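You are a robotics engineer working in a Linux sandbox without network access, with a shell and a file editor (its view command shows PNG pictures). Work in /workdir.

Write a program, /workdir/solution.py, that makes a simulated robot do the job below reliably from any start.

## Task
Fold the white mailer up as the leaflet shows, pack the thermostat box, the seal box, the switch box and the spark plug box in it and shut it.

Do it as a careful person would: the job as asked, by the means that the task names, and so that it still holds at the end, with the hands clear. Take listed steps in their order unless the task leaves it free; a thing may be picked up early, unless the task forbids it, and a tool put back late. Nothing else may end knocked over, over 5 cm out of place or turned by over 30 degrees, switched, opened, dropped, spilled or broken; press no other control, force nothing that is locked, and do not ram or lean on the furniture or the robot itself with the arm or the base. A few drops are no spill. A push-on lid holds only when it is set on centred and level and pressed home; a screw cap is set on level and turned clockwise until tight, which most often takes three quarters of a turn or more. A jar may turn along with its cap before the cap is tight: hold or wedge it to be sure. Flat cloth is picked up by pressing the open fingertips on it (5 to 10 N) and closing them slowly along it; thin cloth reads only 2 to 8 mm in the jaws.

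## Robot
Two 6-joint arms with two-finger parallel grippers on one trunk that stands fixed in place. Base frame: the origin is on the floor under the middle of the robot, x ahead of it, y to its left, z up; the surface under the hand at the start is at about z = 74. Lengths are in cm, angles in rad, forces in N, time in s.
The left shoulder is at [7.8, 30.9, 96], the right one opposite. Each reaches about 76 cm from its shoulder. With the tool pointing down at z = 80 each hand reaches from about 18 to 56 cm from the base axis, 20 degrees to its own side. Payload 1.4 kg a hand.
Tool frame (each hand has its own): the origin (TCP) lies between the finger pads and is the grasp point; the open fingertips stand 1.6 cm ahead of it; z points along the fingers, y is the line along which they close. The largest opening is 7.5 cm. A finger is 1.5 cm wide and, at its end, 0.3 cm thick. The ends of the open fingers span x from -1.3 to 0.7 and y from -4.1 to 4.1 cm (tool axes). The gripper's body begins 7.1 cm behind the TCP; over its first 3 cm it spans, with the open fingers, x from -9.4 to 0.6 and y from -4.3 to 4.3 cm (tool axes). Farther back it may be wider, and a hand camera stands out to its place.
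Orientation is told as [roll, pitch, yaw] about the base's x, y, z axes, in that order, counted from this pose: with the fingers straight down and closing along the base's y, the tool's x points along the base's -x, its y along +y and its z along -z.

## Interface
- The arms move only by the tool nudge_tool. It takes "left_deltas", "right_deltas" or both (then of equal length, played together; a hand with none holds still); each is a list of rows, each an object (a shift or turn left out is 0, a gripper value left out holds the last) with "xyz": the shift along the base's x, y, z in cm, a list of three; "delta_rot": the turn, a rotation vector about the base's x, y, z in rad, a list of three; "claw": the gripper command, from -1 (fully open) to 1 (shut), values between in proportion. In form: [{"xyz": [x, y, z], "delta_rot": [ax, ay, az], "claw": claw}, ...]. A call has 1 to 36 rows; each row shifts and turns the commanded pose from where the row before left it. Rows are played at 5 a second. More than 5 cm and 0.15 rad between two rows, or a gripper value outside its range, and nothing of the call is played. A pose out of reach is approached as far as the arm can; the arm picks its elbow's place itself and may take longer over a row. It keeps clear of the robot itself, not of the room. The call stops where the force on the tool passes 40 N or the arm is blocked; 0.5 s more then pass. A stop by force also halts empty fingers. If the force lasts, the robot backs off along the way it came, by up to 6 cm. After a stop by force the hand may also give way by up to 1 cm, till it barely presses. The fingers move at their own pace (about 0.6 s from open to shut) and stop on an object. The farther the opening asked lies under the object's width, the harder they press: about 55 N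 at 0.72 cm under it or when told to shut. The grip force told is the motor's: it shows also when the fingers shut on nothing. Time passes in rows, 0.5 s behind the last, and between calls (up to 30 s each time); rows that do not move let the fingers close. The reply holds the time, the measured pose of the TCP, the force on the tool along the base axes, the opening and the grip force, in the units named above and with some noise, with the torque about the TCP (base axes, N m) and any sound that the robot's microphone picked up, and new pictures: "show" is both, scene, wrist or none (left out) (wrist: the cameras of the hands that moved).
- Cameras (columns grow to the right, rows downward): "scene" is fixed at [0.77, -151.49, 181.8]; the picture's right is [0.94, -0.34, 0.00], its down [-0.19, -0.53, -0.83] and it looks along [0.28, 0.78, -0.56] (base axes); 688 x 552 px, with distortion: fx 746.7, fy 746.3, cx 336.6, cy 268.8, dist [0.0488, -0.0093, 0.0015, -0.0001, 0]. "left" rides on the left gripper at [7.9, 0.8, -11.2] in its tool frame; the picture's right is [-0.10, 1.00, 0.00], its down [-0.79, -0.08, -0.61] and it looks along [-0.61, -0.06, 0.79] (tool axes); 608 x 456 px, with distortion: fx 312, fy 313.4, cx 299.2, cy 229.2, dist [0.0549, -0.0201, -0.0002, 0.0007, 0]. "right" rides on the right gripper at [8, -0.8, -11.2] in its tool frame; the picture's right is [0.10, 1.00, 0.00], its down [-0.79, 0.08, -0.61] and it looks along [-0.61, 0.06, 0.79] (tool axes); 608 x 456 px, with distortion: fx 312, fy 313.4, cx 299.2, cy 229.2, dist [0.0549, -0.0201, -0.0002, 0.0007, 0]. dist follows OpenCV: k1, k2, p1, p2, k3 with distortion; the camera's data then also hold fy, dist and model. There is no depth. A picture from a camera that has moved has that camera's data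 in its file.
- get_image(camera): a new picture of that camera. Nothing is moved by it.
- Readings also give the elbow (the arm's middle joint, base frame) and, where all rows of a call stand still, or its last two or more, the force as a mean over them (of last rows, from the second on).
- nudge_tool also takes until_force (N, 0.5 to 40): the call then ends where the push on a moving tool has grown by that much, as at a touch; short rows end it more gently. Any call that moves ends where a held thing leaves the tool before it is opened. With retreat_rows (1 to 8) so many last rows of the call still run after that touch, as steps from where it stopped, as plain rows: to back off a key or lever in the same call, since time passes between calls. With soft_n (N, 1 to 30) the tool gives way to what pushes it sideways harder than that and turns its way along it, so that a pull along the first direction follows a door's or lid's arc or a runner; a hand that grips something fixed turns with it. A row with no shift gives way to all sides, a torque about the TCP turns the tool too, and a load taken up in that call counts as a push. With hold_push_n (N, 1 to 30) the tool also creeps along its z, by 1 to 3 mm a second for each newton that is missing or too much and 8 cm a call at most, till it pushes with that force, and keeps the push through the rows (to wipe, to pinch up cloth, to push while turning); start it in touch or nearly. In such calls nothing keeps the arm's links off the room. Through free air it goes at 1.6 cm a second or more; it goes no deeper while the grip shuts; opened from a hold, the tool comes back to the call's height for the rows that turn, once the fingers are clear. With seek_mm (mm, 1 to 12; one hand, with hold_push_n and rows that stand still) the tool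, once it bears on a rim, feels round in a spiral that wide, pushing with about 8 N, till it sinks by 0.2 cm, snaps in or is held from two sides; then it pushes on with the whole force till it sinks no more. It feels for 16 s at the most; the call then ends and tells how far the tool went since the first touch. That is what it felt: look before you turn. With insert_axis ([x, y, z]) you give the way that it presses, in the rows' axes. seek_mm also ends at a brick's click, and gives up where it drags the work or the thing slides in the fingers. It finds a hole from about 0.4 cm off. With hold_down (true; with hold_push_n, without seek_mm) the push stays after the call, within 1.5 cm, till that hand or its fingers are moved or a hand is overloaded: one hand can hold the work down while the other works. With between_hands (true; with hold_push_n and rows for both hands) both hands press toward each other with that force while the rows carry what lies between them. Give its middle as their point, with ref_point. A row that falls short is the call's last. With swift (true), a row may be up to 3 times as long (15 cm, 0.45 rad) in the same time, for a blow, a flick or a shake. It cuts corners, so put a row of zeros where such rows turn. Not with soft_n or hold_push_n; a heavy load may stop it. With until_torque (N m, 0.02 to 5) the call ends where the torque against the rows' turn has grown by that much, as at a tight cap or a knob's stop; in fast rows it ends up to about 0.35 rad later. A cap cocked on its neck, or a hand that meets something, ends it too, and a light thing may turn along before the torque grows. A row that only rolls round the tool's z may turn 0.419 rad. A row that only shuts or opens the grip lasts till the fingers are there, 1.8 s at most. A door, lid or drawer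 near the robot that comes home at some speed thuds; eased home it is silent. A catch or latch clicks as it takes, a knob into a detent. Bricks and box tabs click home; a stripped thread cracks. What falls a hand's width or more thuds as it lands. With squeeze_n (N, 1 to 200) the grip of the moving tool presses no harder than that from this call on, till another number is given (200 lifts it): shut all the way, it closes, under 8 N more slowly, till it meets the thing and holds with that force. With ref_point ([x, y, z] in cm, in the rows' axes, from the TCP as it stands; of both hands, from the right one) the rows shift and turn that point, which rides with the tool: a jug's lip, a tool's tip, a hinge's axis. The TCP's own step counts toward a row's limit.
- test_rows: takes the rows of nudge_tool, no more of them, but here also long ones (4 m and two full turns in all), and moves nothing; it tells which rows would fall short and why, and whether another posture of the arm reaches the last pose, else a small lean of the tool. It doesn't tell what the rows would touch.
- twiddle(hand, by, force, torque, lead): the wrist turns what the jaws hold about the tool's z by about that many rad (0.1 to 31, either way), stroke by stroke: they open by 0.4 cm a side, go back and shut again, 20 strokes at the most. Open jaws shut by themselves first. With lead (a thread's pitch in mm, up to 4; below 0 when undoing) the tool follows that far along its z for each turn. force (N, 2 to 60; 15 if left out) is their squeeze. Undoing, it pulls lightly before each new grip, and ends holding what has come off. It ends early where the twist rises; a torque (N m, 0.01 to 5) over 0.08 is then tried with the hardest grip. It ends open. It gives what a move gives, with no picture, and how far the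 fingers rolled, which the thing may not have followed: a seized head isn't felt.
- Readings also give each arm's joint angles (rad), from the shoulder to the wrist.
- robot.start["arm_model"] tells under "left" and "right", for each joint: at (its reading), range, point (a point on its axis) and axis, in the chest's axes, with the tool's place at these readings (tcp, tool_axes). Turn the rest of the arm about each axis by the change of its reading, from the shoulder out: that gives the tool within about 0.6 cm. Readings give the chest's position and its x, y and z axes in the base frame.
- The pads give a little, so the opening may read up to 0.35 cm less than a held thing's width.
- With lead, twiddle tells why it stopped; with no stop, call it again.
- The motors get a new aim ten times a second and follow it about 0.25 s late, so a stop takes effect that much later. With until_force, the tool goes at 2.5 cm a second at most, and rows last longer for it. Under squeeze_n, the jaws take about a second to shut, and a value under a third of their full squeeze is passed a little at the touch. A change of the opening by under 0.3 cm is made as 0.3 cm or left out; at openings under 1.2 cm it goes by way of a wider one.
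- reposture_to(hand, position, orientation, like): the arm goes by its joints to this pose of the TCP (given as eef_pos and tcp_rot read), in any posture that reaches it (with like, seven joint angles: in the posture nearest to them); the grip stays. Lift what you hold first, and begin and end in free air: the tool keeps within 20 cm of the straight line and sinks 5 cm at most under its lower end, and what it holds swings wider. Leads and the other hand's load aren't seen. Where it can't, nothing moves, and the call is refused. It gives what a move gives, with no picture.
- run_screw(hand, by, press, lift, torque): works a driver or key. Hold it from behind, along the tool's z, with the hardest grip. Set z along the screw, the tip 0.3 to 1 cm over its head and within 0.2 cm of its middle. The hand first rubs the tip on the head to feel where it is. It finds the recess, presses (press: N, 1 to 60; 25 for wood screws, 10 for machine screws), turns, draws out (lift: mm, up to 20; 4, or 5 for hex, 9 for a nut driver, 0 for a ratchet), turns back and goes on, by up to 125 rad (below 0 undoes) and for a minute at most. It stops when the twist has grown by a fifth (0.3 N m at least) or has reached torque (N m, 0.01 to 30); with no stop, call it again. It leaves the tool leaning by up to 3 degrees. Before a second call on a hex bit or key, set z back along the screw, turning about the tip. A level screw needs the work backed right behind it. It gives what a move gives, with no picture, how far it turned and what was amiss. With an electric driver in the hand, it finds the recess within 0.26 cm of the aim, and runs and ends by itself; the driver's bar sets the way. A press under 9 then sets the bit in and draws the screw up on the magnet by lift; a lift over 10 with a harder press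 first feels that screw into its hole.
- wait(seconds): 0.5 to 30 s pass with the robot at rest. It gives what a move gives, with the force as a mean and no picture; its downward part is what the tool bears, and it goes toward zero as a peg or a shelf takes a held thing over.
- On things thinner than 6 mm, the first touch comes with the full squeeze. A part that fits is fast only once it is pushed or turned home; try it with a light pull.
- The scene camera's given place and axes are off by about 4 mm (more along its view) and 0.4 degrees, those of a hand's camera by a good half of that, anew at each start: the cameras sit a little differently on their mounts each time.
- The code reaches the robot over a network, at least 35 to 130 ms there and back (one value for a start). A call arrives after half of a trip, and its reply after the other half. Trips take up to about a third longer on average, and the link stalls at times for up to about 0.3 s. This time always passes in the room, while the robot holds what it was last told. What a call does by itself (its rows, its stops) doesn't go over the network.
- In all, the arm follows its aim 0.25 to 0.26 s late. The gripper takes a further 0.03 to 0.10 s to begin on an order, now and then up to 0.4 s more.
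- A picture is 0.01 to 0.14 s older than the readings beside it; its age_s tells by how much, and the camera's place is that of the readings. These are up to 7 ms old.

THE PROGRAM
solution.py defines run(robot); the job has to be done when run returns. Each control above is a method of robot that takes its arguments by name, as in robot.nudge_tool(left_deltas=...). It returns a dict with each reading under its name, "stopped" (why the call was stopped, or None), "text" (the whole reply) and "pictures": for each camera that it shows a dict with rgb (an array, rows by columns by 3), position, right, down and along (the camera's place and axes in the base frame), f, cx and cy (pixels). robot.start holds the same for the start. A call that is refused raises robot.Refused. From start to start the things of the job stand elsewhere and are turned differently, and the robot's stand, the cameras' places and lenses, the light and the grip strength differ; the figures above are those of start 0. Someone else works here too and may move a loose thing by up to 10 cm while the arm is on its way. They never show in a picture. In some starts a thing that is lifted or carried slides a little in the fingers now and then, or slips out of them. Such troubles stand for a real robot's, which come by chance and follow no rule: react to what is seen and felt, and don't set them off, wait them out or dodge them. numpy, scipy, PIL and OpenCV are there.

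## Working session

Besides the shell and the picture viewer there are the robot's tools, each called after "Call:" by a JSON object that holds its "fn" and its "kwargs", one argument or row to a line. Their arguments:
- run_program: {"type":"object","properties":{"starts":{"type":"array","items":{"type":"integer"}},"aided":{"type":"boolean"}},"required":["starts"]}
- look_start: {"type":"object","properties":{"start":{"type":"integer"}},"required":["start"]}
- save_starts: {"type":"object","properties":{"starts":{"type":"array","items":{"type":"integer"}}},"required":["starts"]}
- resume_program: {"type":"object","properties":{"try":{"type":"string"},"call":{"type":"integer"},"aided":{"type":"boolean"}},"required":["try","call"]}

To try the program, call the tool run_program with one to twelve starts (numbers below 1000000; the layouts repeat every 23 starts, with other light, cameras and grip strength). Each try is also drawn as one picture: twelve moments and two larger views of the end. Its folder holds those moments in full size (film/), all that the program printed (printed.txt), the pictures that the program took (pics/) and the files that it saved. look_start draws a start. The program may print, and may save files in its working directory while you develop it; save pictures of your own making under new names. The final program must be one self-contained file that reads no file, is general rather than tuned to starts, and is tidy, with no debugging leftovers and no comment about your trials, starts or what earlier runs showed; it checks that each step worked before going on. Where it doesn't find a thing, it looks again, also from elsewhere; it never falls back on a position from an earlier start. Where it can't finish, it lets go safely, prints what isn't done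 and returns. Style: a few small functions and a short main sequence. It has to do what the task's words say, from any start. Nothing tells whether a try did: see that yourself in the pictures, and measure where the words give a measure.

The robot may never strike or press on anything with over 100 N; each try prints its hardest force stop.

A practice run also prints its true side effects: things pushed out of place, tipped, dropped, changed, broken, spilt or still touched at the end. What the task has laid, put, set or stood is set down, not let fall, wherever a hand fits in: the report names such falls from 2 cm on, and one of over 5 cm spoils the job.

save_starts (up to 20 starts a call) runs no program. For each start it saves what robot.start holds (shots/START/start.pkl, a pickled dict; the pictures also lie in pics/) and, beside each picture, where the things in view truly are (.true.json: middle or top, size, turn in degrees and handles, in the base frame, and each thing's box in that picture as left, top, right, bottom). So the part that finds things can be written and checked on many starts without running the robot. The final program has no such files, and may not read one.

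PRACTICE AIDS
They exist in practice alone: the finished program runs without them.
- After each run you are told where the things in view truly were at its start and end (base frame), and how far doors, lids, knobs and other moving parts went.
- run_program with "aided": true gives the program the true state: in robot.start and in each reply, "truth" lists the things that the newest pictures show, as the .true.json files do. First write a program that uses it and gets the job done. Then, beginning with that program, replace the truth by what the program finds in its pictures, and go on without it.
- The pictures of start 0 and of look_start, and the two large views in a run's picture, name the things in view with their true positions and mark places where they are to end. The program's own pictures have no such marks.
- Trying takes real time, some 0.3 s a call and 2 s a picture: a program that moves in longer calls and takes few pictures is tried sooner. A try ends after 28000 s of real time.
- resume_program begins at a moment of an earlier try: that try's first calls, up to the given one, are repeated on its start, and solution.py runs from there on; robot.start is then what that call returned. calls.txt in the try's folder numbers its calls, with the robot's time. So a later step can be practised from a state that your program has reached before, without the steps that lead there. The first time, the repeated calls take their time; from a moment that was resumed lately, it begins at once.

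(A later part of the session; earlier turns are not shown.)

```bash
cd /workdir; ls; wc -l *.py | grep -v solution; cat mk; cat v1; cat lg
```

```text
__pycache__
ana1.py
ana2.py
ana3.py
ana4.py
ana5.py
ana6.py
ana7.py
ana8.py
cam.py
cl.py
core.py
core_old.py
core_v2.py
crop.py
dev.py
e1.py
e10.py
e11.py
e12.py
e13.py
e14.py
e15.py
e16.py
e17.py
e2.py
e3.py
e4.py
e5.py
e6.py
e7.py
e8.py
e9.py
f1.py
geo.py
kin.py
lg
lib0.py
lib1.py
mk
mock.py
model.py
moves.py
pics
r.py
runs
shape.py
shots
show_truth.py
solution.py
start0
t1.py
t2.py
v1
vis.py
    16 ana1.py
    24 ana2.py
    21 ana3.py
    21 ana4.py
    18 ana5.py
    38 ana6.py
    20 ana7.py
    23 ana8.py
    14 cam.py
    19 cl.py
   189 core.py
   166 core_old.py
   156 core_v2.py
    10 crop.py
    74 dev.py
    28 e1.py
    38 e10.py
    18 e11.py
    19 e12.py
    46 e13.py
    64 e14.py
    42 e15.py
    55 e16.py
    84 e17.py
    37 e2.py
    28 e3.py
    28 e4.py
    34 e5.py
    37 e6.py
    37 e7.py
    38 e8.py
    47 e9.py
   116 f1.py
    18 geo.py
    50 kin.py
     6 lib0.py
    42 lib1.py
    65 mock.py
    27 model.py
    94 moves.py
     1 r.py
    71 shape.py
    13 show_truth.py
    10 t1.py
    12 t2.py
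    74 vis.py
  2835 total
#!/bin/bash
# usage: [CK=runs/x/ck_name.pkl] ./mk files
cat core.py model.py dev.py "$@" > solution.py
if [ -n "$CK" ]; then echo "RESUME='$(base64 -w0 $CK)'" >> solution.py; python3 -c "import pickle;print('call',pickle.load(open('$CK','rb'))['n'])"; fi
python3 -m py_compile solution.py && python3 mock.py ${MS:-9} | grep -E "${MG:-arms|body|table|unreach}|FAIL|time|Error" | uniq | cut -c1-160
#!/bin/bash
# short log between two stage names
./lg 1 | awk "/# $1/{p=1} /# ${2:-zzz}/{p=0} p" | sed 's/ t=[0-9]* / /' | python3 -c "
import sys,re
last={};lp=''
for l in sys.stdin:
    l=l.rstrip()
    m=re.search(r'\[[-0-9., ]*\] yaw \S+( tilt \d+)?',l)
    if m:
        if m.group(0)==lp: l=l.replace(lp,'')
        lp=m.group(0)
    for k,v in re.findall(r'(\w+)=(-?\d+)',l):
        if k in last and k[-1] not in 'ti' and abs(last[k]-int(v))<2 and not l.startswith('look'): l=re.sub(r'\b%s=%s\b'%(k,v),'',l)
        else: last[k]=int(v)
    print(re.sub(' +',' ',l)[:170])
"
#!/bin/bash
for d in $(ls -d runs/* | tail -${1:-1}); do echo == $d; cat $d/log.txt | sed 's/tilt 0//;s/, 74\.[12]//;s/  */ /g;s/\[ /[/g;s/ \]/]/g' | grep -E "${2:-.}"; done
```

```bash
cd /workdir; cat core.py; cat model.py
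```

```text
import numpy as np, cv2, pickle, time, re
from scipy.spatial.transform import Rotation as Rot
np.set_printoptions(precision=2,suppress=True,linewidth=200)
D=np.pi/180
R0=np.diag([-1.,1,-1])
JOINTS=[0,1,3,4,5,6]
KP=np.array([80,80,80,10,10,10.])
TIP=np.array([.15,0,1.6])
TABLE=74.
def rod(a,t):
    K=np.array([[0,-a[2],a[1]],[a[2],0,-a[0]],[-a[1],a[0],0]])
    return np.eye(3)+np.sin(t)*K+(1-np.cos(t))*K@K
def frame(p,R=np.eye(3)):
    T=np.eye(4);T[:3,:3]=R;T[:3,3]=p;return T
def expR(v): return cv2.Rodrigues(np.asarray(v,float))[0]
def logR(R): return Rot.from_matrix(R).as_rotvec()
def se3(v): return frame(v[:3],expR(v[3:]))
def inv(T): return frame(-T[:3,:3].T@T[:3,3],T[:3,:3].T)
def tf(T,P): return np.asarray(P,float)@T[:3,:3].T+T[:3,3]
def Rx(a): return rod((1,0,0),a*D)
def Ry(a): return rod((0,1,0),a*D)
def Rz(a): return rod((0,0,1),a*D)
def planar(x,y,yaw,z=TABLE): return frame([x,y,z],Rz(yaw))
def aim(heading,lean,spin=0): return Rz(heading)@Ry(-lean)@Rz(spin)@R0
def rpy2R(r): return Rot.from_euler('xyz',r).as_matrix()@R0
def R2rpy(R): return Rot.from_matrix(R@R0.T).as_euler('xyz')
def between(A,B,u): return frame(A[:3,3]*(1-u)+B[:3,3]*u,expR(u*logR(B[:3,:3]@A[:3,:3].T))@A[:3,:3])
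def gap(A,B): return np.linalg.norm(A[:3,3]-B[:3,3]),np.linalg.norm(logR(B[:3,:3]@A[:3,:3].T))
class Fail(Exception): pass
class Arm:
    def __init__(s,robot,name):
        st=robot if isinstance(robot,dict) else robot.start
        s.robot=robot;s.name=name;m=st['arm_model'][name]
        s.at=np.array(m['at'])[JOINTS];s.rng=np.array(m['range'])[JOINTS]
        C=np.array(st['chest axes']).T;c=np.array(st['chest position'])
        s.pt=np.array(m['point'])[JOINTS]@C.T+c;s.ax=np.array(m['axis'])[JOINTS]@C.T
        s.ax/=np.linalg.norm(s.ax,axis=1)[:,None]
        s.home=frame(C@np.array(m['tcp'])+c,Rot.from_matrix(C@np.array(m['tool_axes']).T).as_matrix())
        s.x=np.zeros((5,6));s.q=s.at.copy();s.qd=s.q.copy();s.side=np.zeros(6);s.play=np.zeros(6)
        s.cmd=s.home.copy();s.claw=-1.;s.wrench=np.zeros(6);s.load=0.
        s.dead=np.array([[-7,-26,-15,-18,-13,-13],[5,19,16,10,12,11]])/1000
    def chain(s,q):
        R=np.eye(3);t=np.zeros(3);P=np.empty((6,3));A=np.empty((6,3))
        for i in range(6):
            P[i]=R@s.pt[i]+t;A[i]=R@s.ax[i]
            Ri=cv2.Rodrigues(s.ax[i]*(q[i]-s.at[i]))[0]
            t=t+R@(s.pt[i]-Ri@s.pt[i]);R=R@Ri
        return frame(t,R)@s.home,P,A
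    def gravity(s,q):
        T,P,A=s.chain(q)
        c=np.array([(P[1]+P[2])/2,(P[2]+P[3])/2,P[3],P[4],P[5],tf(T,[-4,0,-9])])
        m=np.array([1.2,.9,.35,.4,.4,.6])[None]*(np.array([2,3,3,4,5,6])[None]>np.arange(6)[:,None])
        lever=(m@c-m.sum(1)[:,None]*P)/100
        return 9.81*(A[:,1]*lever[:,0]-A[:,0]*lever[:,1])
    def tcp(s,q,x=None,play=None,g=None):
        x=s.x if x is None else x
        dq=(x[0]+x[2]*(s.gravity(q) if g is None else g)+x[3]*(s.play if play is None else play))/1000
        return se3(x[4]*[.1,.1,.1,.001,.001,.001])@s.chain(q+dq)[0]
    def tip(s,q=None): return s.tcp(s.q if q is None else q)@frame(TIP)
    def jac(s,q):
        T,P,A=s.chain(q);return np.vstack([np.cross(A,tf(T,TIP)-P).T,A.T])
    def ik(s,T,q=None,n=60):
        q=(s.qd if q is None else q).copy();W=np.array([.05,.05,.05,1,1,1])
        for k in range(n):
            C=s.tip(q);e=np.r_[T[:3,3]-C[:3,3],logR(T[:3,:3]@C[:3,:3].T)]*W
            if np.abs(e).max()<2e-4: break
            J=s.jac(q)*W[:,None];dq=J.T@np.linalg.solve(J@J.T+2e-4*np.eye(6),e)
            q=np.clip(q+dq*min(1,.4/np.abs(dq).max()),s.rng[:,0]+.04,s.rng[:,1]-.04)
        return q,np.abs(e).max()<3e-3
    def solve(s,T):
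        d=T[:3,3]-s.pt[0]
        for q in [s.qd]+[np.array([-np.arctan2(d[1],d[0]),.5,1.4,1.,1.57,t]) for t in (0,-1.6,1.6)]:
            q,ok=s.ik(T,q,30)
            if ok: return q
    def give(s,n):
        J=s.jac(s.q)[:3];return n@(J/KP/100)@J.T@n
    def read(s,r):
        q=np.array(r[s.name+'_joint angles'])[JOINTS]
        s.play=np.clip(s.play+(q-s.q)/.004,-1,1);s.q=q
        s.opening=r[s.name+'_opening'];s.force=np.array(r[s.name+'_ft_force'])
    def order(s,q,side,wrench):
        lag=s.dead.mean(0)+side*(s.dead[1]-s.dead[0])/2
        return np.clip(q+lag+s.jac(q).T@wrench/100/KP,s.rng[:,0]+.005,s.rng[:,1]-.005)
def claw_of(w): return float(np.clip(1-w/3.75,-1,1))
class Step:
    """Tip pose and force, given in a frame that may be mirrored; finger picks the pad that stands at p."""
    def __init__(s,B,p,R,F=(0,0,0),w=None,finger=0,ask=None,rows=1,M=(0,0,0),along=(0,0,0)):
        hand=np.sign(np.linalg.det(B[:3,:3]));pad=R@[0,finger*(w or 0)/2,0]
        s.T=B@frame(p-pad,R)@np.diag([1,hand,1,1])
        s.wrench=np.r_[B[:3,:3]@F,hand*B[:3,:3]@(np.cross(pad,F)+M)]
        s.w=w if ask is None else ask;s.rows=rows;s.along=B[:3,:3]@along;s.B=B
WORLD=np.eye(4)
MIRROR=np.diag([-1.,1,1,1])
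class Bot:
    def __init__(s,robot):
        s.robot=robot;s.L=Arm(robot,'left');s.R=Arm(robot,'right');s.last=robot.start
        for a in (s.L,s.R): a.read(robot.start)
    def took(s,r):
        s.last=r
        for a in (s.L,s.R): a.read(r)
        return r
    def travel(s,goals,speed=18.,**kw):
        plans={}
        for a,st in goals.items():
            if getattr(a,'lost',0):
                s.took(s.robot.reposture_to(hand=a.name,position=list(a.cmd[:3,3]),orientation=list(R2rpy(a.cmd[:3,:3])),like=s.last[a.name+'_joint angles']));a.lost=False
            q=a.solve(st.T)
            if q is None: raise Fail('%s out of reach %s'%(a.name,st.T[:3,3]))
            n=int(max(gap(a.tip(a.qd),st.T)[0]/speed/.2,np.abs(q-a.qd).max()/.12))+2
            u=np.linspace(0,1,n+1)[:,None];end=a.claw if st.w is None else claw_of(st.w)
            plans[a]=np.r_[a.qd,a.wrench,a.claw]*(1-u)+np.r_[q,st.wrench,end]*u
        return s.play(plans,**kw)
    def plan(s,a,steps,speed):
        """joint target, wrench and claw, one set per row"""
        T=a.tip(a.qd);q=a.qd;rows=[np.r_[q,a.wrench,a.claw]]
        for st in steps:
            d,t=gap(T,st.T);n=max(st.rows,int(np.ceil(max(d,t*22)/(speed*.2)-1e-6)))
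            a0=rows[-1][6:];a1=np.r_[st.wrench+np.r_[a.load*st.along,0,0,0],a0[-1] if st.w is None else claw_of(st.w)]
            for k in range(1,n+1):
                q,ok=a.ik(between(T,st.T,k/n),q)
                if not ok: raise Fail('%s out of reach %s %s'%(a.name,st.T[:3,3],q))
                rows.append(np.r_[q,a0+(a1-a0)*k/n])
            T=st.T
        return np.array(rows)
    def both(s,moves,speed=3.,**kw):
        return s.play({a:s.plan(a,steps,speed) for a,steps in moves.items()},**kw)
    def play(s,plans,rest=1,**kw):
        n=max(len(P) for P in plans.values())-1;orders={}
        for a,P in plans.items():
            u=np.linspace(0,len(P)-1,n+1);P=np.stack([np.interp(u,np.arange(len(P)),c) for c in P.T],1);Q=P[:,:6];O=[]
            for k in range(1,n+1):
                a.side=np.clip(a.side+np.clip((Q[min(k+1,n)]-Q[k-1])/.0015,-1,1),-1,1)
                O.append((a.order(Q[k],a.side,P[k,6:12]),P[k,12],Q[k]))
            orders[a]=O+[O[-1]]*rest
            a.moved=Q[-1]-Q[max(0,n-4)];a.qd=Q[-1];a.wrench=P[-1,6:12];a.qc,a.claw=O[-1][:2]
        return s.send(orders,**kw)
    def follow(s,moves,load,most,chunk=3,speed=6.,**kw):
        for a in moves: a.load=a.load if load is None else load
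        for i in range(0,len(next(iter(moves.values()))),chunk):
            part={a:steps[i:i+chunk] for a,steps in moves.items()};s.both(part,speed,rest=0,**kw)
            for a,steps in part.items():
                st=steps[-1];n=st.along;e=(st.T-a.tip())[:3,3]
                a.load=float(np.clip(a.load+.7*(e@n)/a.give(n),0,most))
                state(s,'  %s %s e %s load %.1f F %s'%(a.name[0],tf(inv(st.B),a.tip()[:3,3]),st.B[:3,:3].T@e,a.load,st.B[:3,:3].T@a.force))
    def move(s,a,*steps,free=False,**kw):
        r=s.both({a:steps},**kw)
        if free: s.learn(a)
        return r
    def send(s,orders,**kw):
        k=0;n=len(next(iter(orders.values())))
        while k<n:
            rows={a:[] for a in orders};source=[]
            while k<n:
                G={a:a.chain(O[k][0])[0] for a,O in orders.items()}
                m=int(max(max(gap(a.cmd,G[a])[0]/4.8,gap(a.cmd,G[a])[1]/.145) for a in G))+1
                if len(source)+m>36: break
                for a in G:
                    rows[a]+=[{'xyz':list((G[a][:3,3]-a.cmd[:3,3])/m),'delta_rot':list(logR(G[a][:3,:3]@a.cmd[:3,:3].T)/m),'claw':float(orders[a][k][1])}]*m
                    a.cmd=G[a]
                    if MOCK: s.robot.r.ideal.setdefault(a.name,[]).extend([orders[a][k][2] if len(orders[a][k])>2 else a.qd]*m)
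                source+=[k]*m;k+=1
            r=s.took(s.robot.nudge_tool(**{a.name+'_deltas':v for a,v in rows.items()},**kw))
            extra=[t for t in r['text'].split('\n') if t and not t.startswith(('left_','right_','chest','clock','left joints','right joints'))]
            if extra: log('  >>',extra)
            if r['stopped'] and 'left the tool' in r['stopped']:
                for a in orders: a.cmd=frame(r[a.name+'_eef_pos'],rpy2R(r[a.name+'_tcp_rot']));a.lost=True
                k=source[int(re.search(r'row (\d+)',r['stopped']).group(1))-1]
                log('  forces',s.L.force,s.R.force)
            elif r['stopped'] or 'out of reach' in r['text']: raise Fail('short')
        return r
    def learn(s,a):
        e=a.qc-a.q
        for j in range(6):
            if abs(a.moved[j])>.004 and abs(a.side[j])==1:
                k=int(a.side[j]>0);a.dead[k,j]+=.6*(np.clip(e[j],a.dead[k,j]-.01,a.dead[k,j]+.01)-a.dead[k,j])
    def settle(s,a,tol=.0025,n=4):
        goal=a.qd.copy()
        for i in range(n):
            e=goal-a.q;big=np.abs(e)>tol*np.array([.6,.6,1,2,2,4])
            if not big.any(): break
            side=np.where(big,np.sign(e),0);qc=a.order(np.where(big,goal,a.q),side,a.wrench)
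            s.send({a:[(qc,a.claw)]*3});a.qc=qc;a.side=side
            for j in np.where(big)[0]: a.dead[int(side[j]>0),j]+=.7*np.clip(goal[j]-a.q[j],-.01,.01)
        return i
    def grip(s,a,w,**kw):
        a.claw=claw_of(w);s.send({a:[(a.qc,a.claw)]*2},**kw)
    def wait(s,t): s.took(s.robot.wait(seconds=t))
    def look(s,cam):
        r=s.robot.get_image(camera=cam);s.truth=r.get('truth');return r['pictures'][cam]
def both_sides(half): return half+[(-x,y) for x,y in half[::-1]]
EAR=[(8.49,5.4),(12.9,5.4),(13.3,5.85),(13.3,9.13),(10.85,10.55),(8.49,10.72)]
# panel: parent, a point of its crease, the heading in which it lies from the crease, outline; all in the flat blank
PANELS={
 'base':(None,(0,0),0,both_sides([(8.83,-5.15),(8.83,5.15)])),
 'F':('base',(0,-5.15),-90,both_sides([(8.49,-10.85),(8.49,-5.15)])),
 'B':('base',(0,5.15),90,both_sides([(8.49,5.15),(8.49,10.95)])),
 'Lid':('B',(0,10.95),90,both_sides([(7.72,10.95),(7.72,20.91)])),
 'T':('Lid',(0,20.91),90,both_sides([(7.35,20.91),(7.35,23.8),(6.66,25.43),(5.03,26.1)]))}
for side,sg in (('R',1),('L',-1)):
    for name,parent,x,shape in (('fe','F',8.49,[(x,-y) for x,y in EAR]),('be','B',8.49,EAR),
        ('o','base',8.83,[(8.83,-5.24),(14.64,-5.24),(14.64,5.24),(8.83,5.24)]),
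        ('t',side+'o',14.64,[(14.64,-4.8),(15.32,-4.8),(15.32,4.8),(14.64,4.8)]),
        ('i',side+'t',15.32,[(15.32,-4.8),(20.95,-4.55),(20.95,4.55),(15.32,4.8)]),
        ('w','Lid',7.72,[(7.72,11.2),(8.9,11.42),(10,12.03),(11.1,13.1),(12.7,15.42),(12.7,18.5),(7.72,20.15)])):
        PANELS[side+name]=(parent,(sg*x,0),90-90*sg,[(sg*x,y) for x,y in shape])
def crease(name,angles,flat=False):
    """Frame on a crease, in the base's frame: x runs out along the unfolded flap, z the way it folds."""
    parent,p,heading,_=PANELS[name]
    return folded(parent,angles)@frame([*p,.15],Rz(heading))
def folded(name,angles):
    """Where the flat blank's points of this panel go."""
    parent,p,heading,_=PANELS[name]
    if parent is None: return np.eye(4)
    return crease(name,angles)@frame([0,0,0],Ry(-angles.get(name,0)))@inv(frame([*p,.15],Rz(heading)))
def solid(name,angles):
    return tf(folded(name,angles),[(x,y,z) for x,y in PANELS[name][3] for z in (0,.3)])
```

```bash
cd /workdir; cat dev.py; cat moves.py; cat r.py
```

```text
def log(*a):
    if MOCK: return
    with open('log.txt','a') as f: print(*a,file=f)
import os
MOCK=os.path.exists('mock.py')
VAR={708.5:0,624.6:1,734.0:2,718.0:3,674.4:4}
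def now(bot,B=None,tag='look'):
    bot.look('scene');state(bot,tag,bot.truth)
    for x in things(bot.truth or []):
        if x['name']=='white mailer': return planar(x['centre'][0],x['centre'][1],x['yaw'])
    return B
X9={'right':np.array([[-6.91,-18.08,4.78,-6.92,-18.07,-18.56],[-0.36,-0.92,0.38,4.36,-2.9,-4.01],[0,0.78,0.86,7.19,1.43,0],[-2.36,-0.63,-0.48,-1.2,-1.14,-1.44],[0]*6]),
'left':np.array([[-1.75,1.02,3.11,-16.45,-7.82,-57.26],[-2.3,-0.28,1.65,0.89,3.43,9.83],[0,0.53,0.9,4.72,1.27,0.05],[-3.69,-1.71,-0.58,-0.94,-2.15,-0.05],[0]*6])}
SHORT={'front wall':'F','back wall':'B','lid':'Lid','tuck flap':'T','front ear':'fe','back ear':'be','outer wall':'o','wall top':'t','inner wall':'i','lid wing':'w'}
def things(t): return t['things'] if isinstance(t,dict) else t
def state(bot,tag='',t=None):
    t=t or bot.last.get('truth')
    if not t: log(tag);return
    out={};m=''
    for x in things(t):
        n=x['name']
        if n=='white mailer': m='%s yaw %s tilt %s'%(x['centre'],x['yaw'],x['tilt'])
        elif 'now' in x:
            n=n[13:];pre=''
            if n.startswith(('left','right')): pre=n[0].upper();n=n.split(' ',1)[1]
            out[pre+SHORT[n]]=x['now']
    log('%-14s t=%.0f'%(tag,bot.last['clock']),m,' '.join('%s=%.0f'%(k,v) for k,v in sorted(out.items()) if abs(v)>=1))
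def err(bot,a,B=np.eye(4)):
    return 'tip %s err %s F %s op %.2f'%((inv(B)@a.tip())[:3,3],B[:3,:3].T@(a.tip()[:3,3]-a.tip(a.qd)[:3,3]),B[:3,:3].T@a.force,a.opening)
def ang(bot,name):
    for x in things(bot.last['truth']):
        if x['name']=='white mailer '+name: return x['now']
def pose(bot):
    for x in things(bot.last['truth']):
        if x['name']=='white mailer': return planar(x['centre'][0],x['centre'][1],x['yaw'])
RESUME=None
class Counted:
    def __init__(s,robot,n=0): s.r=robot;s.n=n;s.Refused=robot.Refused;s.start=robot.start
    def __getattr__(s,k):
        def f(*a,**kw): s.n+=1;return getattr(s.r,k)(*a,**kw)
        return f
def checkpoint(bot,name,**extra):
    if MOCK: return
    keep=lambda a:{k:v for k,v in a.__dict__.items() if k!='robot'}
    st={k:v for k,v in bot.robot.start.items() if k not in('pictures','truth','text')}
    pickle.dump(dict(L=keep(bot.L),R=keep(bot.R),n=bot.robot.n,start=st,extra=extra,name=name),open('ck_%s.pkl'%name,'wb'));log('CHECKPOINT',name,bot.robot.n)
def setup(robot):
    robot=Counted(robot)
    if RESUME:
        import base64
        ck=pickle.loads(base64.b64decode(RESUME));first=robot.start;robot.start=ck['start'];robot.n=ck['n']
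        bot=Bot(robot);bot.L.__dict__.update(ck['L']);bot.R.__dict__.update(ck['R']);bot.at=ck['name'];bot.extra=ck['extra']
        if MOCK: robot.r.restore(bot)
        return bot,bot.L,bot.R
    bot=Bot(robot);bot.at=None;bot.extra={}
    for a in (bot.L,bot.R): a.x=X9[a.name]
    return bot,bot.L,bot.R
def stages(robot,*fs,stop=None):
    bot,L,R=setup(robot);S=bot.extra;go=bot.at is None
    if go: S['v']=VAR.get(robot.start['pictures']['scene']['f'],0)
    try:
        for f in fs:
            if go: log('#',f.__name__);f(bot,L,R,S);checkpoint(bot,f.__name__,**S)
            go=go or f.__name__==bot.at
    except (Fail,robot.Refused) as e: print('FAIL',e);log('FAIL',e)
def expect(bot,B,angles,skip=()):
    if MOCK: bot.robot.r.mailer={k:tf(B,solid(k,angles)) for k in PANELS if k not in skip and k!='base'} if B is not None else None
def angles_true(bot,A):
    for x in things(bot.truth or []):
        if 'now' in x:
            n=x['name'][13:];pre=''
            if n.startswith(('left','right')): pre=n[0].upper();n=n.split(' ',1)[1]
            A[pre+SHORT[n]]=x['now']
    return A
FLOOR=planar(0,0,0)
HIGH=15.
def V(*a): return np.array(a,float)
def lifted(st,dz,w=None):
    T=st.T.copy();T[2,3]+=dz;return bare(T,st.w if w is None else w)
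def bare(T,w=None): return Step(WORLD,T[:3,3],T[:3,:3],ask=w)
def radial(a,p): d=p-a.pt[0];return np.arctan2(d[1],d[0])/D
def rest_step(a):
    sg=1 if a.name=='left' else -1
    return Step(FLOOR,V(36,sg*34,20),aim(0,0))
def rise(bot,arms,z,**kw):
    moves={}
    for a in arms:
        T=a.tip(a.qd);T[2,3]=max(T[2,3],TABLE+z);moves[a]=[bare(T)]
    bot.both(moves,speed=12,rest=0,**kw)
def unload(bot,a):
    """take the force off"""
    bot.move(a,bare(a.tip(a.qd)),rest=0)
def grasp_pose(a,p,yaw,z):
    """tool pose for a box whose long side points along yaw"""
    for lean in (0,15,25,35,45):
        best=None
        for h in (yaw,yaw+180):
            for spin in (0,180):
                st=Step(FLOOR,V(p[0],p[1],z),aim(h,lean,spin));q=a.solve(st.T)
                if q is not None and a.solve(lifted(st,9).T) is not None and (best is None or abs(q[5])<best[0]): best=(abs(q[5]),h,lean,spin)
        if best: return best[1:]
    raise Fail('box out of reach')
def move_box(bot,a,p,yaw,size,to,N=10):
    h,lean,spin=grasp_pose(a,p,yaw,.6)
    st=Step(FLOOR,V(p[0],p[1],.6),aim(h,lean,spin),w=7.5)
    bot.travel({a:lifted(st,8)})
    bot.move(a,st,speed=7,free=True)
    bot.grip(a,0,squeeze_n=N);log('box grip',a.opening,size,bot.last[a.name+'_grip_force'])
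    rise(bot,[a],4.5)
    d=Step(FLOOR,V(to[0],to[1],.55),aim(h,lean,spin))
    bot.move(a,lifted(d,4),speed=15,rest=0)
    bot.move(a,d,speed=6)
    bot.grip(a,7.5,squeeze_n=200)
    rise(bot,[a],10)
def drag(bot,B0,B1,P=14,mu=.42):
    """slide the blank from pose B0 to B1 under the shut fingertips of both hands"""
    side=between(B0,B1,.5)[:3,:3].T@V(0,1,0)
    def spot(d): return d*min(13.5,11.5/max(abs(d[0]),.01) if abs(d[1])>.25 else 99,9.3/max(-d[1],.01))+V(0,0,.3)
    spots={bot.L:spot(side),bot.R:spot(-side)}
    def at(a,u,z=0,press=0,go=0):
        p=tf(between(B0,B1,u),spots[a]);d=np.linalg.norm((p-a.pt[0])[:2])
        v=tf(between(B0,B1,u+.01),spots[a])-p;v/=np.linalg.norm(v)+1e-9
        h=radial(a,p);lean=np.clip((d-36)*1.3,5,40)
        return Step(WORLD,p+V(0,0,z),aim(h,lean,-h),V(0,0,-press),w=0,along=go*v)
    bot.travel({a:at(a,0,7) for a in spots})
    for a in spots: a.load=P*mu
    bot.both({a:[at(a,0,1),at(a,0),at(a,0,0,P),at(a,0,0,P,1)] for a in spots},speed=6,rest=0)
    bot.follow({a:[at(a,u,0,P,1) for u in np.linspace(0,1,10)[1:]] for a in spots},P*mu,P*.7,speed=7)
    bot.both({a:[at(a,1),at(a,1,8)] for a in spots},speed=10,rest=0)
def peel(bot,a,B,hinge,heading,length,spin,N=12,P=21,top=45,tilt=0,dwell=2):
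    """hinge: local xy on crease; heading: local direction from edge to crease"""
    C=B@frame([*hinge,0],Rz(heading));sg=np.sign(spin)
    inside=7.5-(.75 if length>5.5 else 1.)-length
    def S(rho,w,z=0,press=0,**k):
        return Step(C,V(inside,0,.3+z),Ry(rho-2.3)@Rx(tilt)@aim(0,0,spin),V(0,0,-press),w,-sg,**k)
    def tell(t):
        T=inv(C)@a.tip();m=np.sign(np.linalg.det(C));state(bot,'%s A %s B %s op %.2f g %.0f'%(t,tf(T,[0,-m*sg*a.opening/2,0]),tf(T,[0,m*sg*a.opening/2,0]),a.opening,bot.last[a.name+'_grip_force']))
    bot.travel({a:S(0,7.5,7)})
    for attempt in range(4):
        C=now(bot,B)@frame([*hinge,0],Rz(heading))
        bot.move(a,S(0,7.5,2.5),S(0,7.5,1.5),speed=6,free=True);bot.settle(a)
        bot.move(a,S(0,7.5),S(0,7.5,0,P,rows=3,M=V(0,-20,0)),speed=2)
        bot.move(a,S(0,inside+length,0,P,M=V(0,-20,0),ask=0),rest=4,squeeze_n=N);tell('shut')
        steps=[]
        for t in np.linspace(0,top,10)[1:]*D:
            v=V(inside+length*np.cos(t),length*np.sin(t));w=np.linalg.norm(v);rho=np.arctan2(v[1],v[0])/D
            steps.append(S(rho,w,0,P,M=V(0,30,0),ask=length-1.2))
        bot.move(a,*steps,speed=8,rest=0);tell(top)
        held=a.opening>length-.8
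        if held: bot.wait(dwell)
        bot.move(a,S(rho,7.5,0,P),S(rho,7.5),S(rho,7.5,3),squeeze_n=200,rest=0,speed=8)
        if held or MOCK: return
    raise Fail('peel')
def hold(bot,a,B,p,R,F,w=0,via=8):
    st=Step(B,p,R,w=w)
    bot.travel({a:lifted(st,via)})
    bot.move(a,lifted(st,1),speed=8,rest=0)
    bot.move(a,st,Step(B,p,R,F,w,rows=3),speed=3)
def let_go(bot,a,z=10):
    T=a.tip(a.qd);U=T.copy();U[2,3]=TABLE+z
    bot.move(a,bare(T),bare(U),speed=12,rest=0)
def arc(C,path):
    """C: origin on the crease, x out along the flat flap, z the way it folds; path rows: angle, radius, tool axes"""
    steps=[]
    for th,r,R in path:
        out=V(np.cos(th*D),0,np.sin(th*D));n=V(-out[2],0,out[0])
        steps.append(Step(C,r*out-.45*n,R,along=n/r))
    return steps
def run(robot): stages(robot,place,peels,back,front,turn,ears_right,upright_right,side_right,seat,ears_left,side_left,pack,wing_left,wing_right,tuck,close)
```

```bash
cd /workdir; cat e14.py; cat e15.py; cat e17.py
```

```text
def polar(t,r): return V(r*np.cos(t*D),0,r*np.sin(t*D))
def sweep(bot,a,C,r,start,end,tool,load,most,dwell=3):
    """Push a flap round its crease; the push grows while the fingertip lags."""
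    goal=start;a.load=load
    for _ in range(16):
        p=tf(inv(C),a.tip()[:3,3]);at=start if goal==start else (np.arctan2(p[2],p[0])/D+90)%360-90+np.arctan2(.45,r)/D
        if goal>start:
            n=C[:3,:3]@polar(at+90,1);a.load=float(np.clip(a.load+.7*(goal-at)*D*r*r/a.give(n),0,most))
            state(bot,'  %s goal %.0f at %.0f r %.1f y %.1f load %.0f'%(a.name[0],goal,at,np.hypot(p[0],p[2]),p[1],a.load))
        if at>end-2.5: break
        last,goal=goal,min(end,max(goal,at+28))
        bot.move(a,*[Step(C,polar(t,r)-polar(t+90,.45),tool(t),along=polar(t+90-.5*(last-at),1/r)) for t in np.linspace(last,goal,4)[1:]],speed=8,rest=0)
    else: log('short sweep')
    bot.wait(dwell);state(bot,'held')
def place(bot,L,R,S):
    B=planar(39.4,-4.5,-91)
    bot.look('scene')
    move_box(bot,L,(35.1,28.5),165,5.2,(33,45))
    move_box(bot,R,(40.7,-30.8),60,3.2,(33,-44))
    for i in range(3):
        y=np.arctan2(B[1,0],B[0,0])/D
        if abs(y)<8: break
        M=planar(38,0,min(10,y+55))
        drag(bot,B,M);B=now(bot,planar(38,0,min(0,y+45)))
    bot.travel({a:rest_step(a) for a in (L,R)})
    S['B']=now(bot,B);S['A']={}
def peels(bot,L,R,S):
    B=S['B']
    peel(bot,L,B,(-2.5,-5.15),90,5.7,-90)
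    peel(bot,L,B,(-2.5,20.91),-90,5.19,90)
    S['A']['F']=20;S['B']=now(bot,B)
def back(bot,L,R,S):
    B=S['B'];expect(bot,B,S['A'],('T','Lid','B','Lw','Rw','Lbe','Rbe'))
    hold(bot,R,B,V(0,-1.5,.3),aim(80,40,-90),V(0,4,-21),via=7)
    B=pose(bot) if 'truth' in bot.last else B
    C=B@frame([0,5.15,.15],Rz(90))
    tool=lambda t:aim(193,np.interp(t,(90,150),(58,42)),90)
    bot.travel({L:Step(C,V(24,0,7),tool(0),w=0)})
    bot.move(L,Step(C,V(22.5,0,1),tool(0)),Step(C,V(22,0,.35),tool(0)),speed=8,free=True)
    bot.move(L,Step(C,V(19.8,0,.35),tool(0)));state(bot,'under '+err(bot,L,C))
    bot.move(L,*[Step(C,polar(t,r),tool(0)) for t,r in zip(np.linspace(5,92,12),np.linspace(19.8,18.4,12))],speed=12);state(bot,'raised')
    bot.move(L,*[Step(C,polar(t,r),tool(0)) for t,r in ((75,19),(55,19.5),(35,18),(12,12))],Step(C,V(4.7,0,.8),tool(0)),speed=12);state(bot,'under '+err(bot,L,C))
    sweep(bot,L,C,4.6,30,150,tool,14,80)
    bot.move(L,*[Step(C,polar(t,5),tool(t)) for t in (130,110,90,65)],Step(C,V(14,0,3),tool(0)),Step(C,V(24,0,8),tool(0)),speed=8,rest=0);state(bot,'back')
    let_go(bot,R,10);let_go(bot,L,14);S['A']['B']=88;expect(bot,B,S['A'],('F',))
    bot.travel({a:rest_step(a) for a in (L,R)})
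    S['B']=now(bot,B);angles_true(bot,S['A'])
def front(bot,L,R,S):
    B=S['B'];expect(bot,B,S['A'],('F',))
    p=V(-1,1.3,.3);bot.travel({L:Step(B,V(-4,-2,26),aim(-5,25,5),w=0)})
    bot.move(L,Step(B,V(-2.5,0,7),aim(-5,25,5)),Step(B,p+V(0,0,1),aim(-5,25,5)),speed=12,free=True)
    bot.move(L,Step(B,p,aim(-5,25,5)),Step(B,p,aim(-5,25,5),V(0,-3,-16),rows=3))
    B=pose(bot) if 'truth' in bot.last else B
    C=B@frame([1.5,-5.15,.15],Rz(-90));expect(bot,B,S['A'],('F','Lfe','Rfe'))
    tool=lambda t:aim(168,np.interp(t,(60,150),(60,55)),-90)
    bot.travel({R:Step(C,V(9,0,7),tool(0),w=0)})
    bot.move(R,Step(C,V(7.5,0,1),tool(0)),Step(C,V(7,0,.35),tool(0)),speed=8,free=True)
    bot.move(R,Step(C,V(4.6,0,.35),tool(0)));state(bot,'under '+err(bot,R,C))
    sweep(bot,R,C,4.6,15,148,tool,12,80)
    bot.move(R,*[Step(C,polar(t,5),tool(t)) for t in (130,110,90,65)],Step(C,V(9,0,9),tool(0)),speed=8,rest=0);state(bot,'back')
    S['A']['F']=88;expect(bot,B,S['A'])
    bot.move(L,Step(B,p,aim(-5,25,5)),Step(B,V(-2.5,0,7),aim(-5,25,5)),Step(B,V(-4,-2,26),aim(-5,25,5)),speed=12,rest=0)
    bot.travel({a:rest_step(a) for a in (L,R)})
    S['B']=now(bot,B);angles_true(bot,S['A'])
LEAN=[28]
def front_grip(B,z=0,**k): return Step(B,V(-4,-5.15,3.1+z),aim(0,LEAN[0]),**k)
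def take_front(bot,a,B,A):
    shift=B@frame([0,-4.5*np.cos(A['F']*D),0])
    bot.travel({a:front_grip(shift,20,w=4)})
    bot.move(a,front_grip(shift,5),speed=12,free=True)
    bot.move(a,front_grip(shift,0),speed=6)
    bot.grip(a,0,squeeze_n=40);log('grip',a.opening)
def drop_front(bot,a,B):
    bot.move(a,front_grip(B),rest=0);bot.grip(a,3,squeeze_n=200)
    bot.move(a,front_grip(B,6),front_grip(B@frame([-10,-2,0]),12),speed=12,rest=0)
def press_front(bot,a,B,P=16): bot.move(a,front_grip(B),front_grip(B,F=V(0,0,-P),rows=3),speed=5)
def turn(bot,L,R,S):
    B=S['B'];A=S['A'];expect(bot,B,A,('F',))
    LEAN[0]=28;take_front(bot,L,B,A);expect(bot,None,A)
    N=planar(40,0,-90)
    bot.move(L,*[front_grip(between(B,N,u),.3) for u in np.linspace(0,1,7)],speed=12,free=True)
    press_front(bot,L,N);A['F']=90
    S['B']=now(bot,N);angles_true(bot,A)
def ear(bot,a,B,A,name):
    """fold an ear of the +x side"""
    sg=1 if name=='Rbe' else -1
    C=B@crease(name,A)@frame([0,sg*8.2,0])
    def tool(t): return inv(C)[:3,:3]@B[:3,:3]@(aim(np.interp(t,(0,90),(168,138)),55,np.interp(t,(0,90),(14,4))) if sg>0 else aim(180,55))
    t0=min(A.get(name,0),-5)-22
    start=polar(t0,4.1)
    bot.travel({a:Step(C,start+V(7,0,0),tool(0),w=0)})
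    bot.move(a,Step(C,start,tool(0)),speed=8,free=True)
    sweep(bot,a,C,3.7,t0,152,tool,3,25)
    bot.move(a,*[Step(C,V(3.8*np.cos(t*D),0,3.8*np.sin(t*D)),tool(t)) for t in (125,100,70)],Step(C,V(9,0,4.5),tool(70)),speed=9,rest=0);state(bot,'back')
def ears(bot,a,B,A):
    expect(bot,B,A,('F','Rfe'));ear(bot,a,B,A,'Rfe');A['Rfe']=90
    expect(bot,B,A,('F','Rbe'));ear(bot,a,B,A,'Rbe');A['Rbe']=90
def flip(A): return {({'L':'R','R':'L'}[k[0]]+k[1:] if k[0] in 'LR' and k!='Lid' else k):v for k,v in A.items()}
def ears_right(bot,L,R,S):
    ears(bot,R,S['B'],S['A']);S['B']=now(bot,S['B']);angles_true(bot,S['A'])
def ears_left(bot,L,R,S):
    B=S['B'];A=S['A'];expect(bot,B,A,('F',))
    LEAN[0]=28;drop_front(bot,L,B);LEAN[0]=42
    take_front(bot,R,B@MIRROR,A);press_front(bot,R,B@MIRROR)
    B=now(bot,B);A=flip(angles_true(bot,A));ears(bot,L,B@MIRROR,A)
    S['B']=now(bot,B);S['A']=angles_true(bot,flip(A))
def sweep(bot,a,C,r,start,end,tool,load,most,dwell=3,bias=0):
    """Push a flap round its crease; the push grows while the fingertip lags."""
    goal=start;a.load=load
    for _ in range(16):
        p=tf(inv(C),a.tip()[:3,3]);at=start if goal==start else (np.arctan2(p[2],p[0])/D+90)%360-90+np.arctan2(.45,r)/D
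        if goal>start:
            n=C[:3,:3]@polar(at+90,1);a.load=float(np.clip(a.load+.7*(goal-at)*D*r*r/a.give(n),0,most))
            state(bot,'  %s goal %.0f at %.0f r %.1f y %.1f load %.0f'%(a.name[0],goal,at,np.hypot(p[0],p[2]),p[1],a.load))
        if at>end-2.5: break
        last,goal=goal,min(end,max(goal,at+28))
        bot.move(a,*[Step(C,polar(t,r)-polar(t+90,.45),tool(t),along=polar(t+90+bias-.5*(last-at),1/r)) for t in np.linspace(last,goal,4)[1:]],speed=8,rest=0)
    else: log('short sweep')
    if dwell: bot.wait(dwell);state(bot,'held')
def back(bot,L,R,S):
    B=S['B'];expect(bot,B,S['A'],('T','Lid','B','Lw','Rw','Lbe','Rbe'))
    hold(bot,R,B,V(0,-2.8,.3),aim(80,54,-90),V(0,4,-21),via=7)
    B=pose(bot) if 'truth' in bot.last else B
    C=B@frame([0,5.15,.15],Rz(90))
    tool=lambda t:aim(193,np.interp(t,(90,150),(58,42)),90)
    bot.travel({L:Step(C,V(24,0,7),tool(0),w=0)})
    bot.move(L,Step(C,V(22.5,0,1),tool(0)),Step(C,V(22,0,.35),tool(0)),speed=8,free=True)
    bot.move(L,Step(C,V(19.8,0,.35),tool(0)));state(bot,'under '+err(bot,L,C))
    bot.move(L,*[Step(C,polar(t,r),tool(0)) for t,r in zip(np.linspace(5,92,12),np.linspace(19.8,18.4,12))],speed=12);state(bot,'raised')
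    bot.move(L,*[Step(C,polar(t,r),tool(0)) for t,r in ((75,19),(55,19.5),(35,18),(12,12))],Step(C,V(4.7,0,.8),tool(0)),speed=12);state(bot,'under '+err(bot,L,C))
    sweep(bot,L,C,4.6,30,163,tool,14,80)
    bot.move(L,*[Step(C,polar(t,5),tool(t)) for t in (150,130,110,90,65)],Step(C,V(14,0,3),tool(0)),Step(C,V(24,0,8),tool(0)),speed=8,rest=0);state(bot,'back')
    let_go(bot,R,10);let_go(bot,L,14);S['A']['B']=88;expect(bot,B,S['A'],('F',))
    bot.travel({a:rest_step(a) for a in (L,R)})
    S['B']=now(bot,B);angles_true(bot,S['A'])
def upright(bot,a,B):
    R_=aim(168,55);expect(bot,None,{})
    bot.travel({a:Step(B,V(18,8,10),R_)})
    bot.move(a,*[Step(B,V(x,y,11),R_) for x,y in ((17,14),(11.3,14),(11.3,4))],speed=10);state(bot,'pushed')
    bot.move(a,*[Step(B,V(x,y,11),R_) for x,y in ((11.3,8),(18,8))],speed=10);state(bot,'left')
def upright_right(bot,L,R,S):
    upright(bot,R,S['B']);S['B']=now(bot,S['B']);angles_true(bot,S['A'])
def side(bot,a,h,B,A):
    """roll the +x side wall; h holds the front wall"""
    C=B@crease('Ro',A)@frame([0,-1,0]);expect(bot,B,A,('F','Ro','Rt','Ri'))
    def tool(lean,tilt): return Rx(tilt)@aim(180,lean,-90)
    bot.travel({a:Step(C,V(17,0,7),tool(58,12),w=0)})
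    bot.move(h,front_grip(B),front_grip(B@about((-8.8,5.15,0),Rx(-5)@Ry(-5))),speed=6);state(bot,'lifted')
    bot.move(a,Step(C,V(15,0,1.2),tool(58,12)),Step(C,V(10.6,0,.8),tool(58,12)),speed=7,free=True);state(bot,'under')
    bot.both({h:[front_grip(B,0),front_grip(B,F=V(0,0,-18),rows=3)],a:[Step(C,V(10.6,0,2.5),tool(58,12))]},speed=5);state(bot,'down')
    if 'truth' in bot.last: B=pose(bot)@np.diag([np.sign(np.linalg.det(B)),1,1,1]);C=B@crease('Ro',A)@frame([0,-1,0])
    def at(p,lean,w,F=(0,0,0),tilt=30): return Step(C,p,tool(lean,tilt),F,w=w,finger=1)
    def go(tag,*steps,**kw): bot.move(a,*steps,rest=0,**kw);state(bot,'%s %.2f %s'%(tag,a.opening,err(bot,a,C)))
    go('up',*[at(polar(t,10.4-u*2.5)-polar(t+90,.4),58-28*u,3.4*u*u,polar(t+90,1),12+18*u) for u,t in zip(np.linspace(0,1,6),np.linspace(25,92,6))],speed=10)
    top=V(0,0,5.81)
    for ts in ((110,130,150),(170,185,195)):
        go('top',*[at(top+polar(t,2.1)-polar(t+90,np.interp(t,(90,180),(.4,.3))),np.interp(t,(90,195),(30,15)),3.3,polar(t+90,3.5)) for t in ts],speed=4)
    go('down',at(V(-2.6,0,4),10,3.3,V(1,0,-3)),speed=4)
    go('down',at(V(-2.8,0,2.4),3,3.3,V(1,0,-1)),speed=4)
    go('down',at(V(-3,0,1.1),0,3.3,V(0,0,0)),speed=4)
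    go('close',at(V(-2.3,0,1.1),0,2.5),speed=2,squeeze_n=35)
    go('close',at(V(-1.6,0,1.1),0,1.7),speed=2)
    go('close',at(V(-.8,0,1.1),0,.8),speed=2)
    bot.grip(a,0,squeeze_n=35);state(bot,'pinch %.2f %s'%(a.opening,err(bot,a,C)))
    return C
def side_right(bot,L,R,S):
    side(bot,R,L,S['B'],S['A']);S['B']=now(bot,S['B']);angles_true(bot,S['A'])
def tuck_ears(bot,a,B):
    R_=aim(180,55)
    bot.move(a,Step(B,V(14,0,5),R_,w=4),Step(B,V(11.5,0,2.8),R_),speed=12,rest=0)
    bot.move(a,Step(B,V(7.6,0,2.8),R_),speed=8);state(bot,'ears pushed')
    bot.move(a,Step(B,V(12,0,3.5),R_),speed=10,rest=0);state(bot,'left')
def side_right(bot,L,R,S):
    tuck_ears(bot,R,S['B'])
    side(bot,R,L,S['B'],S['A']);S['B']=now(bot,S['B']);angles_true(bot,S['A'])

def side_right(bot,L,R,S):
    tuck_ears(bot,R,S['B'])
    S['C']=side(bot,R,L,S['B'],S['A'])
def seat(bot,L,R,S):
    a=R;C=S['C'];T=Rx(30)@aim(180,0,-90)
    def tell(t): state(bot,'%s g %.0f %s'%(t,bot.last[a.name+'_grip_force'],err(bot,a,C)))
    tell('start')
    for N in (8,4):
        bot.grip(a,1.5);tell('loose')
        bot.move(a,Step(C,V(-.34,0,2.2),T),rest=0);tell('up')
        bot.grip(a,0,squeeze_n=N);bot.wait(1);tell('light')
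        for P in (10,18,24,0):
            bot.move(a,Step(C,V(-.34,0,2),T,V(0,0,-P),rows=3));tell('press')
    bot.grip(a,3,squeeze_n=200);tell('open')
```

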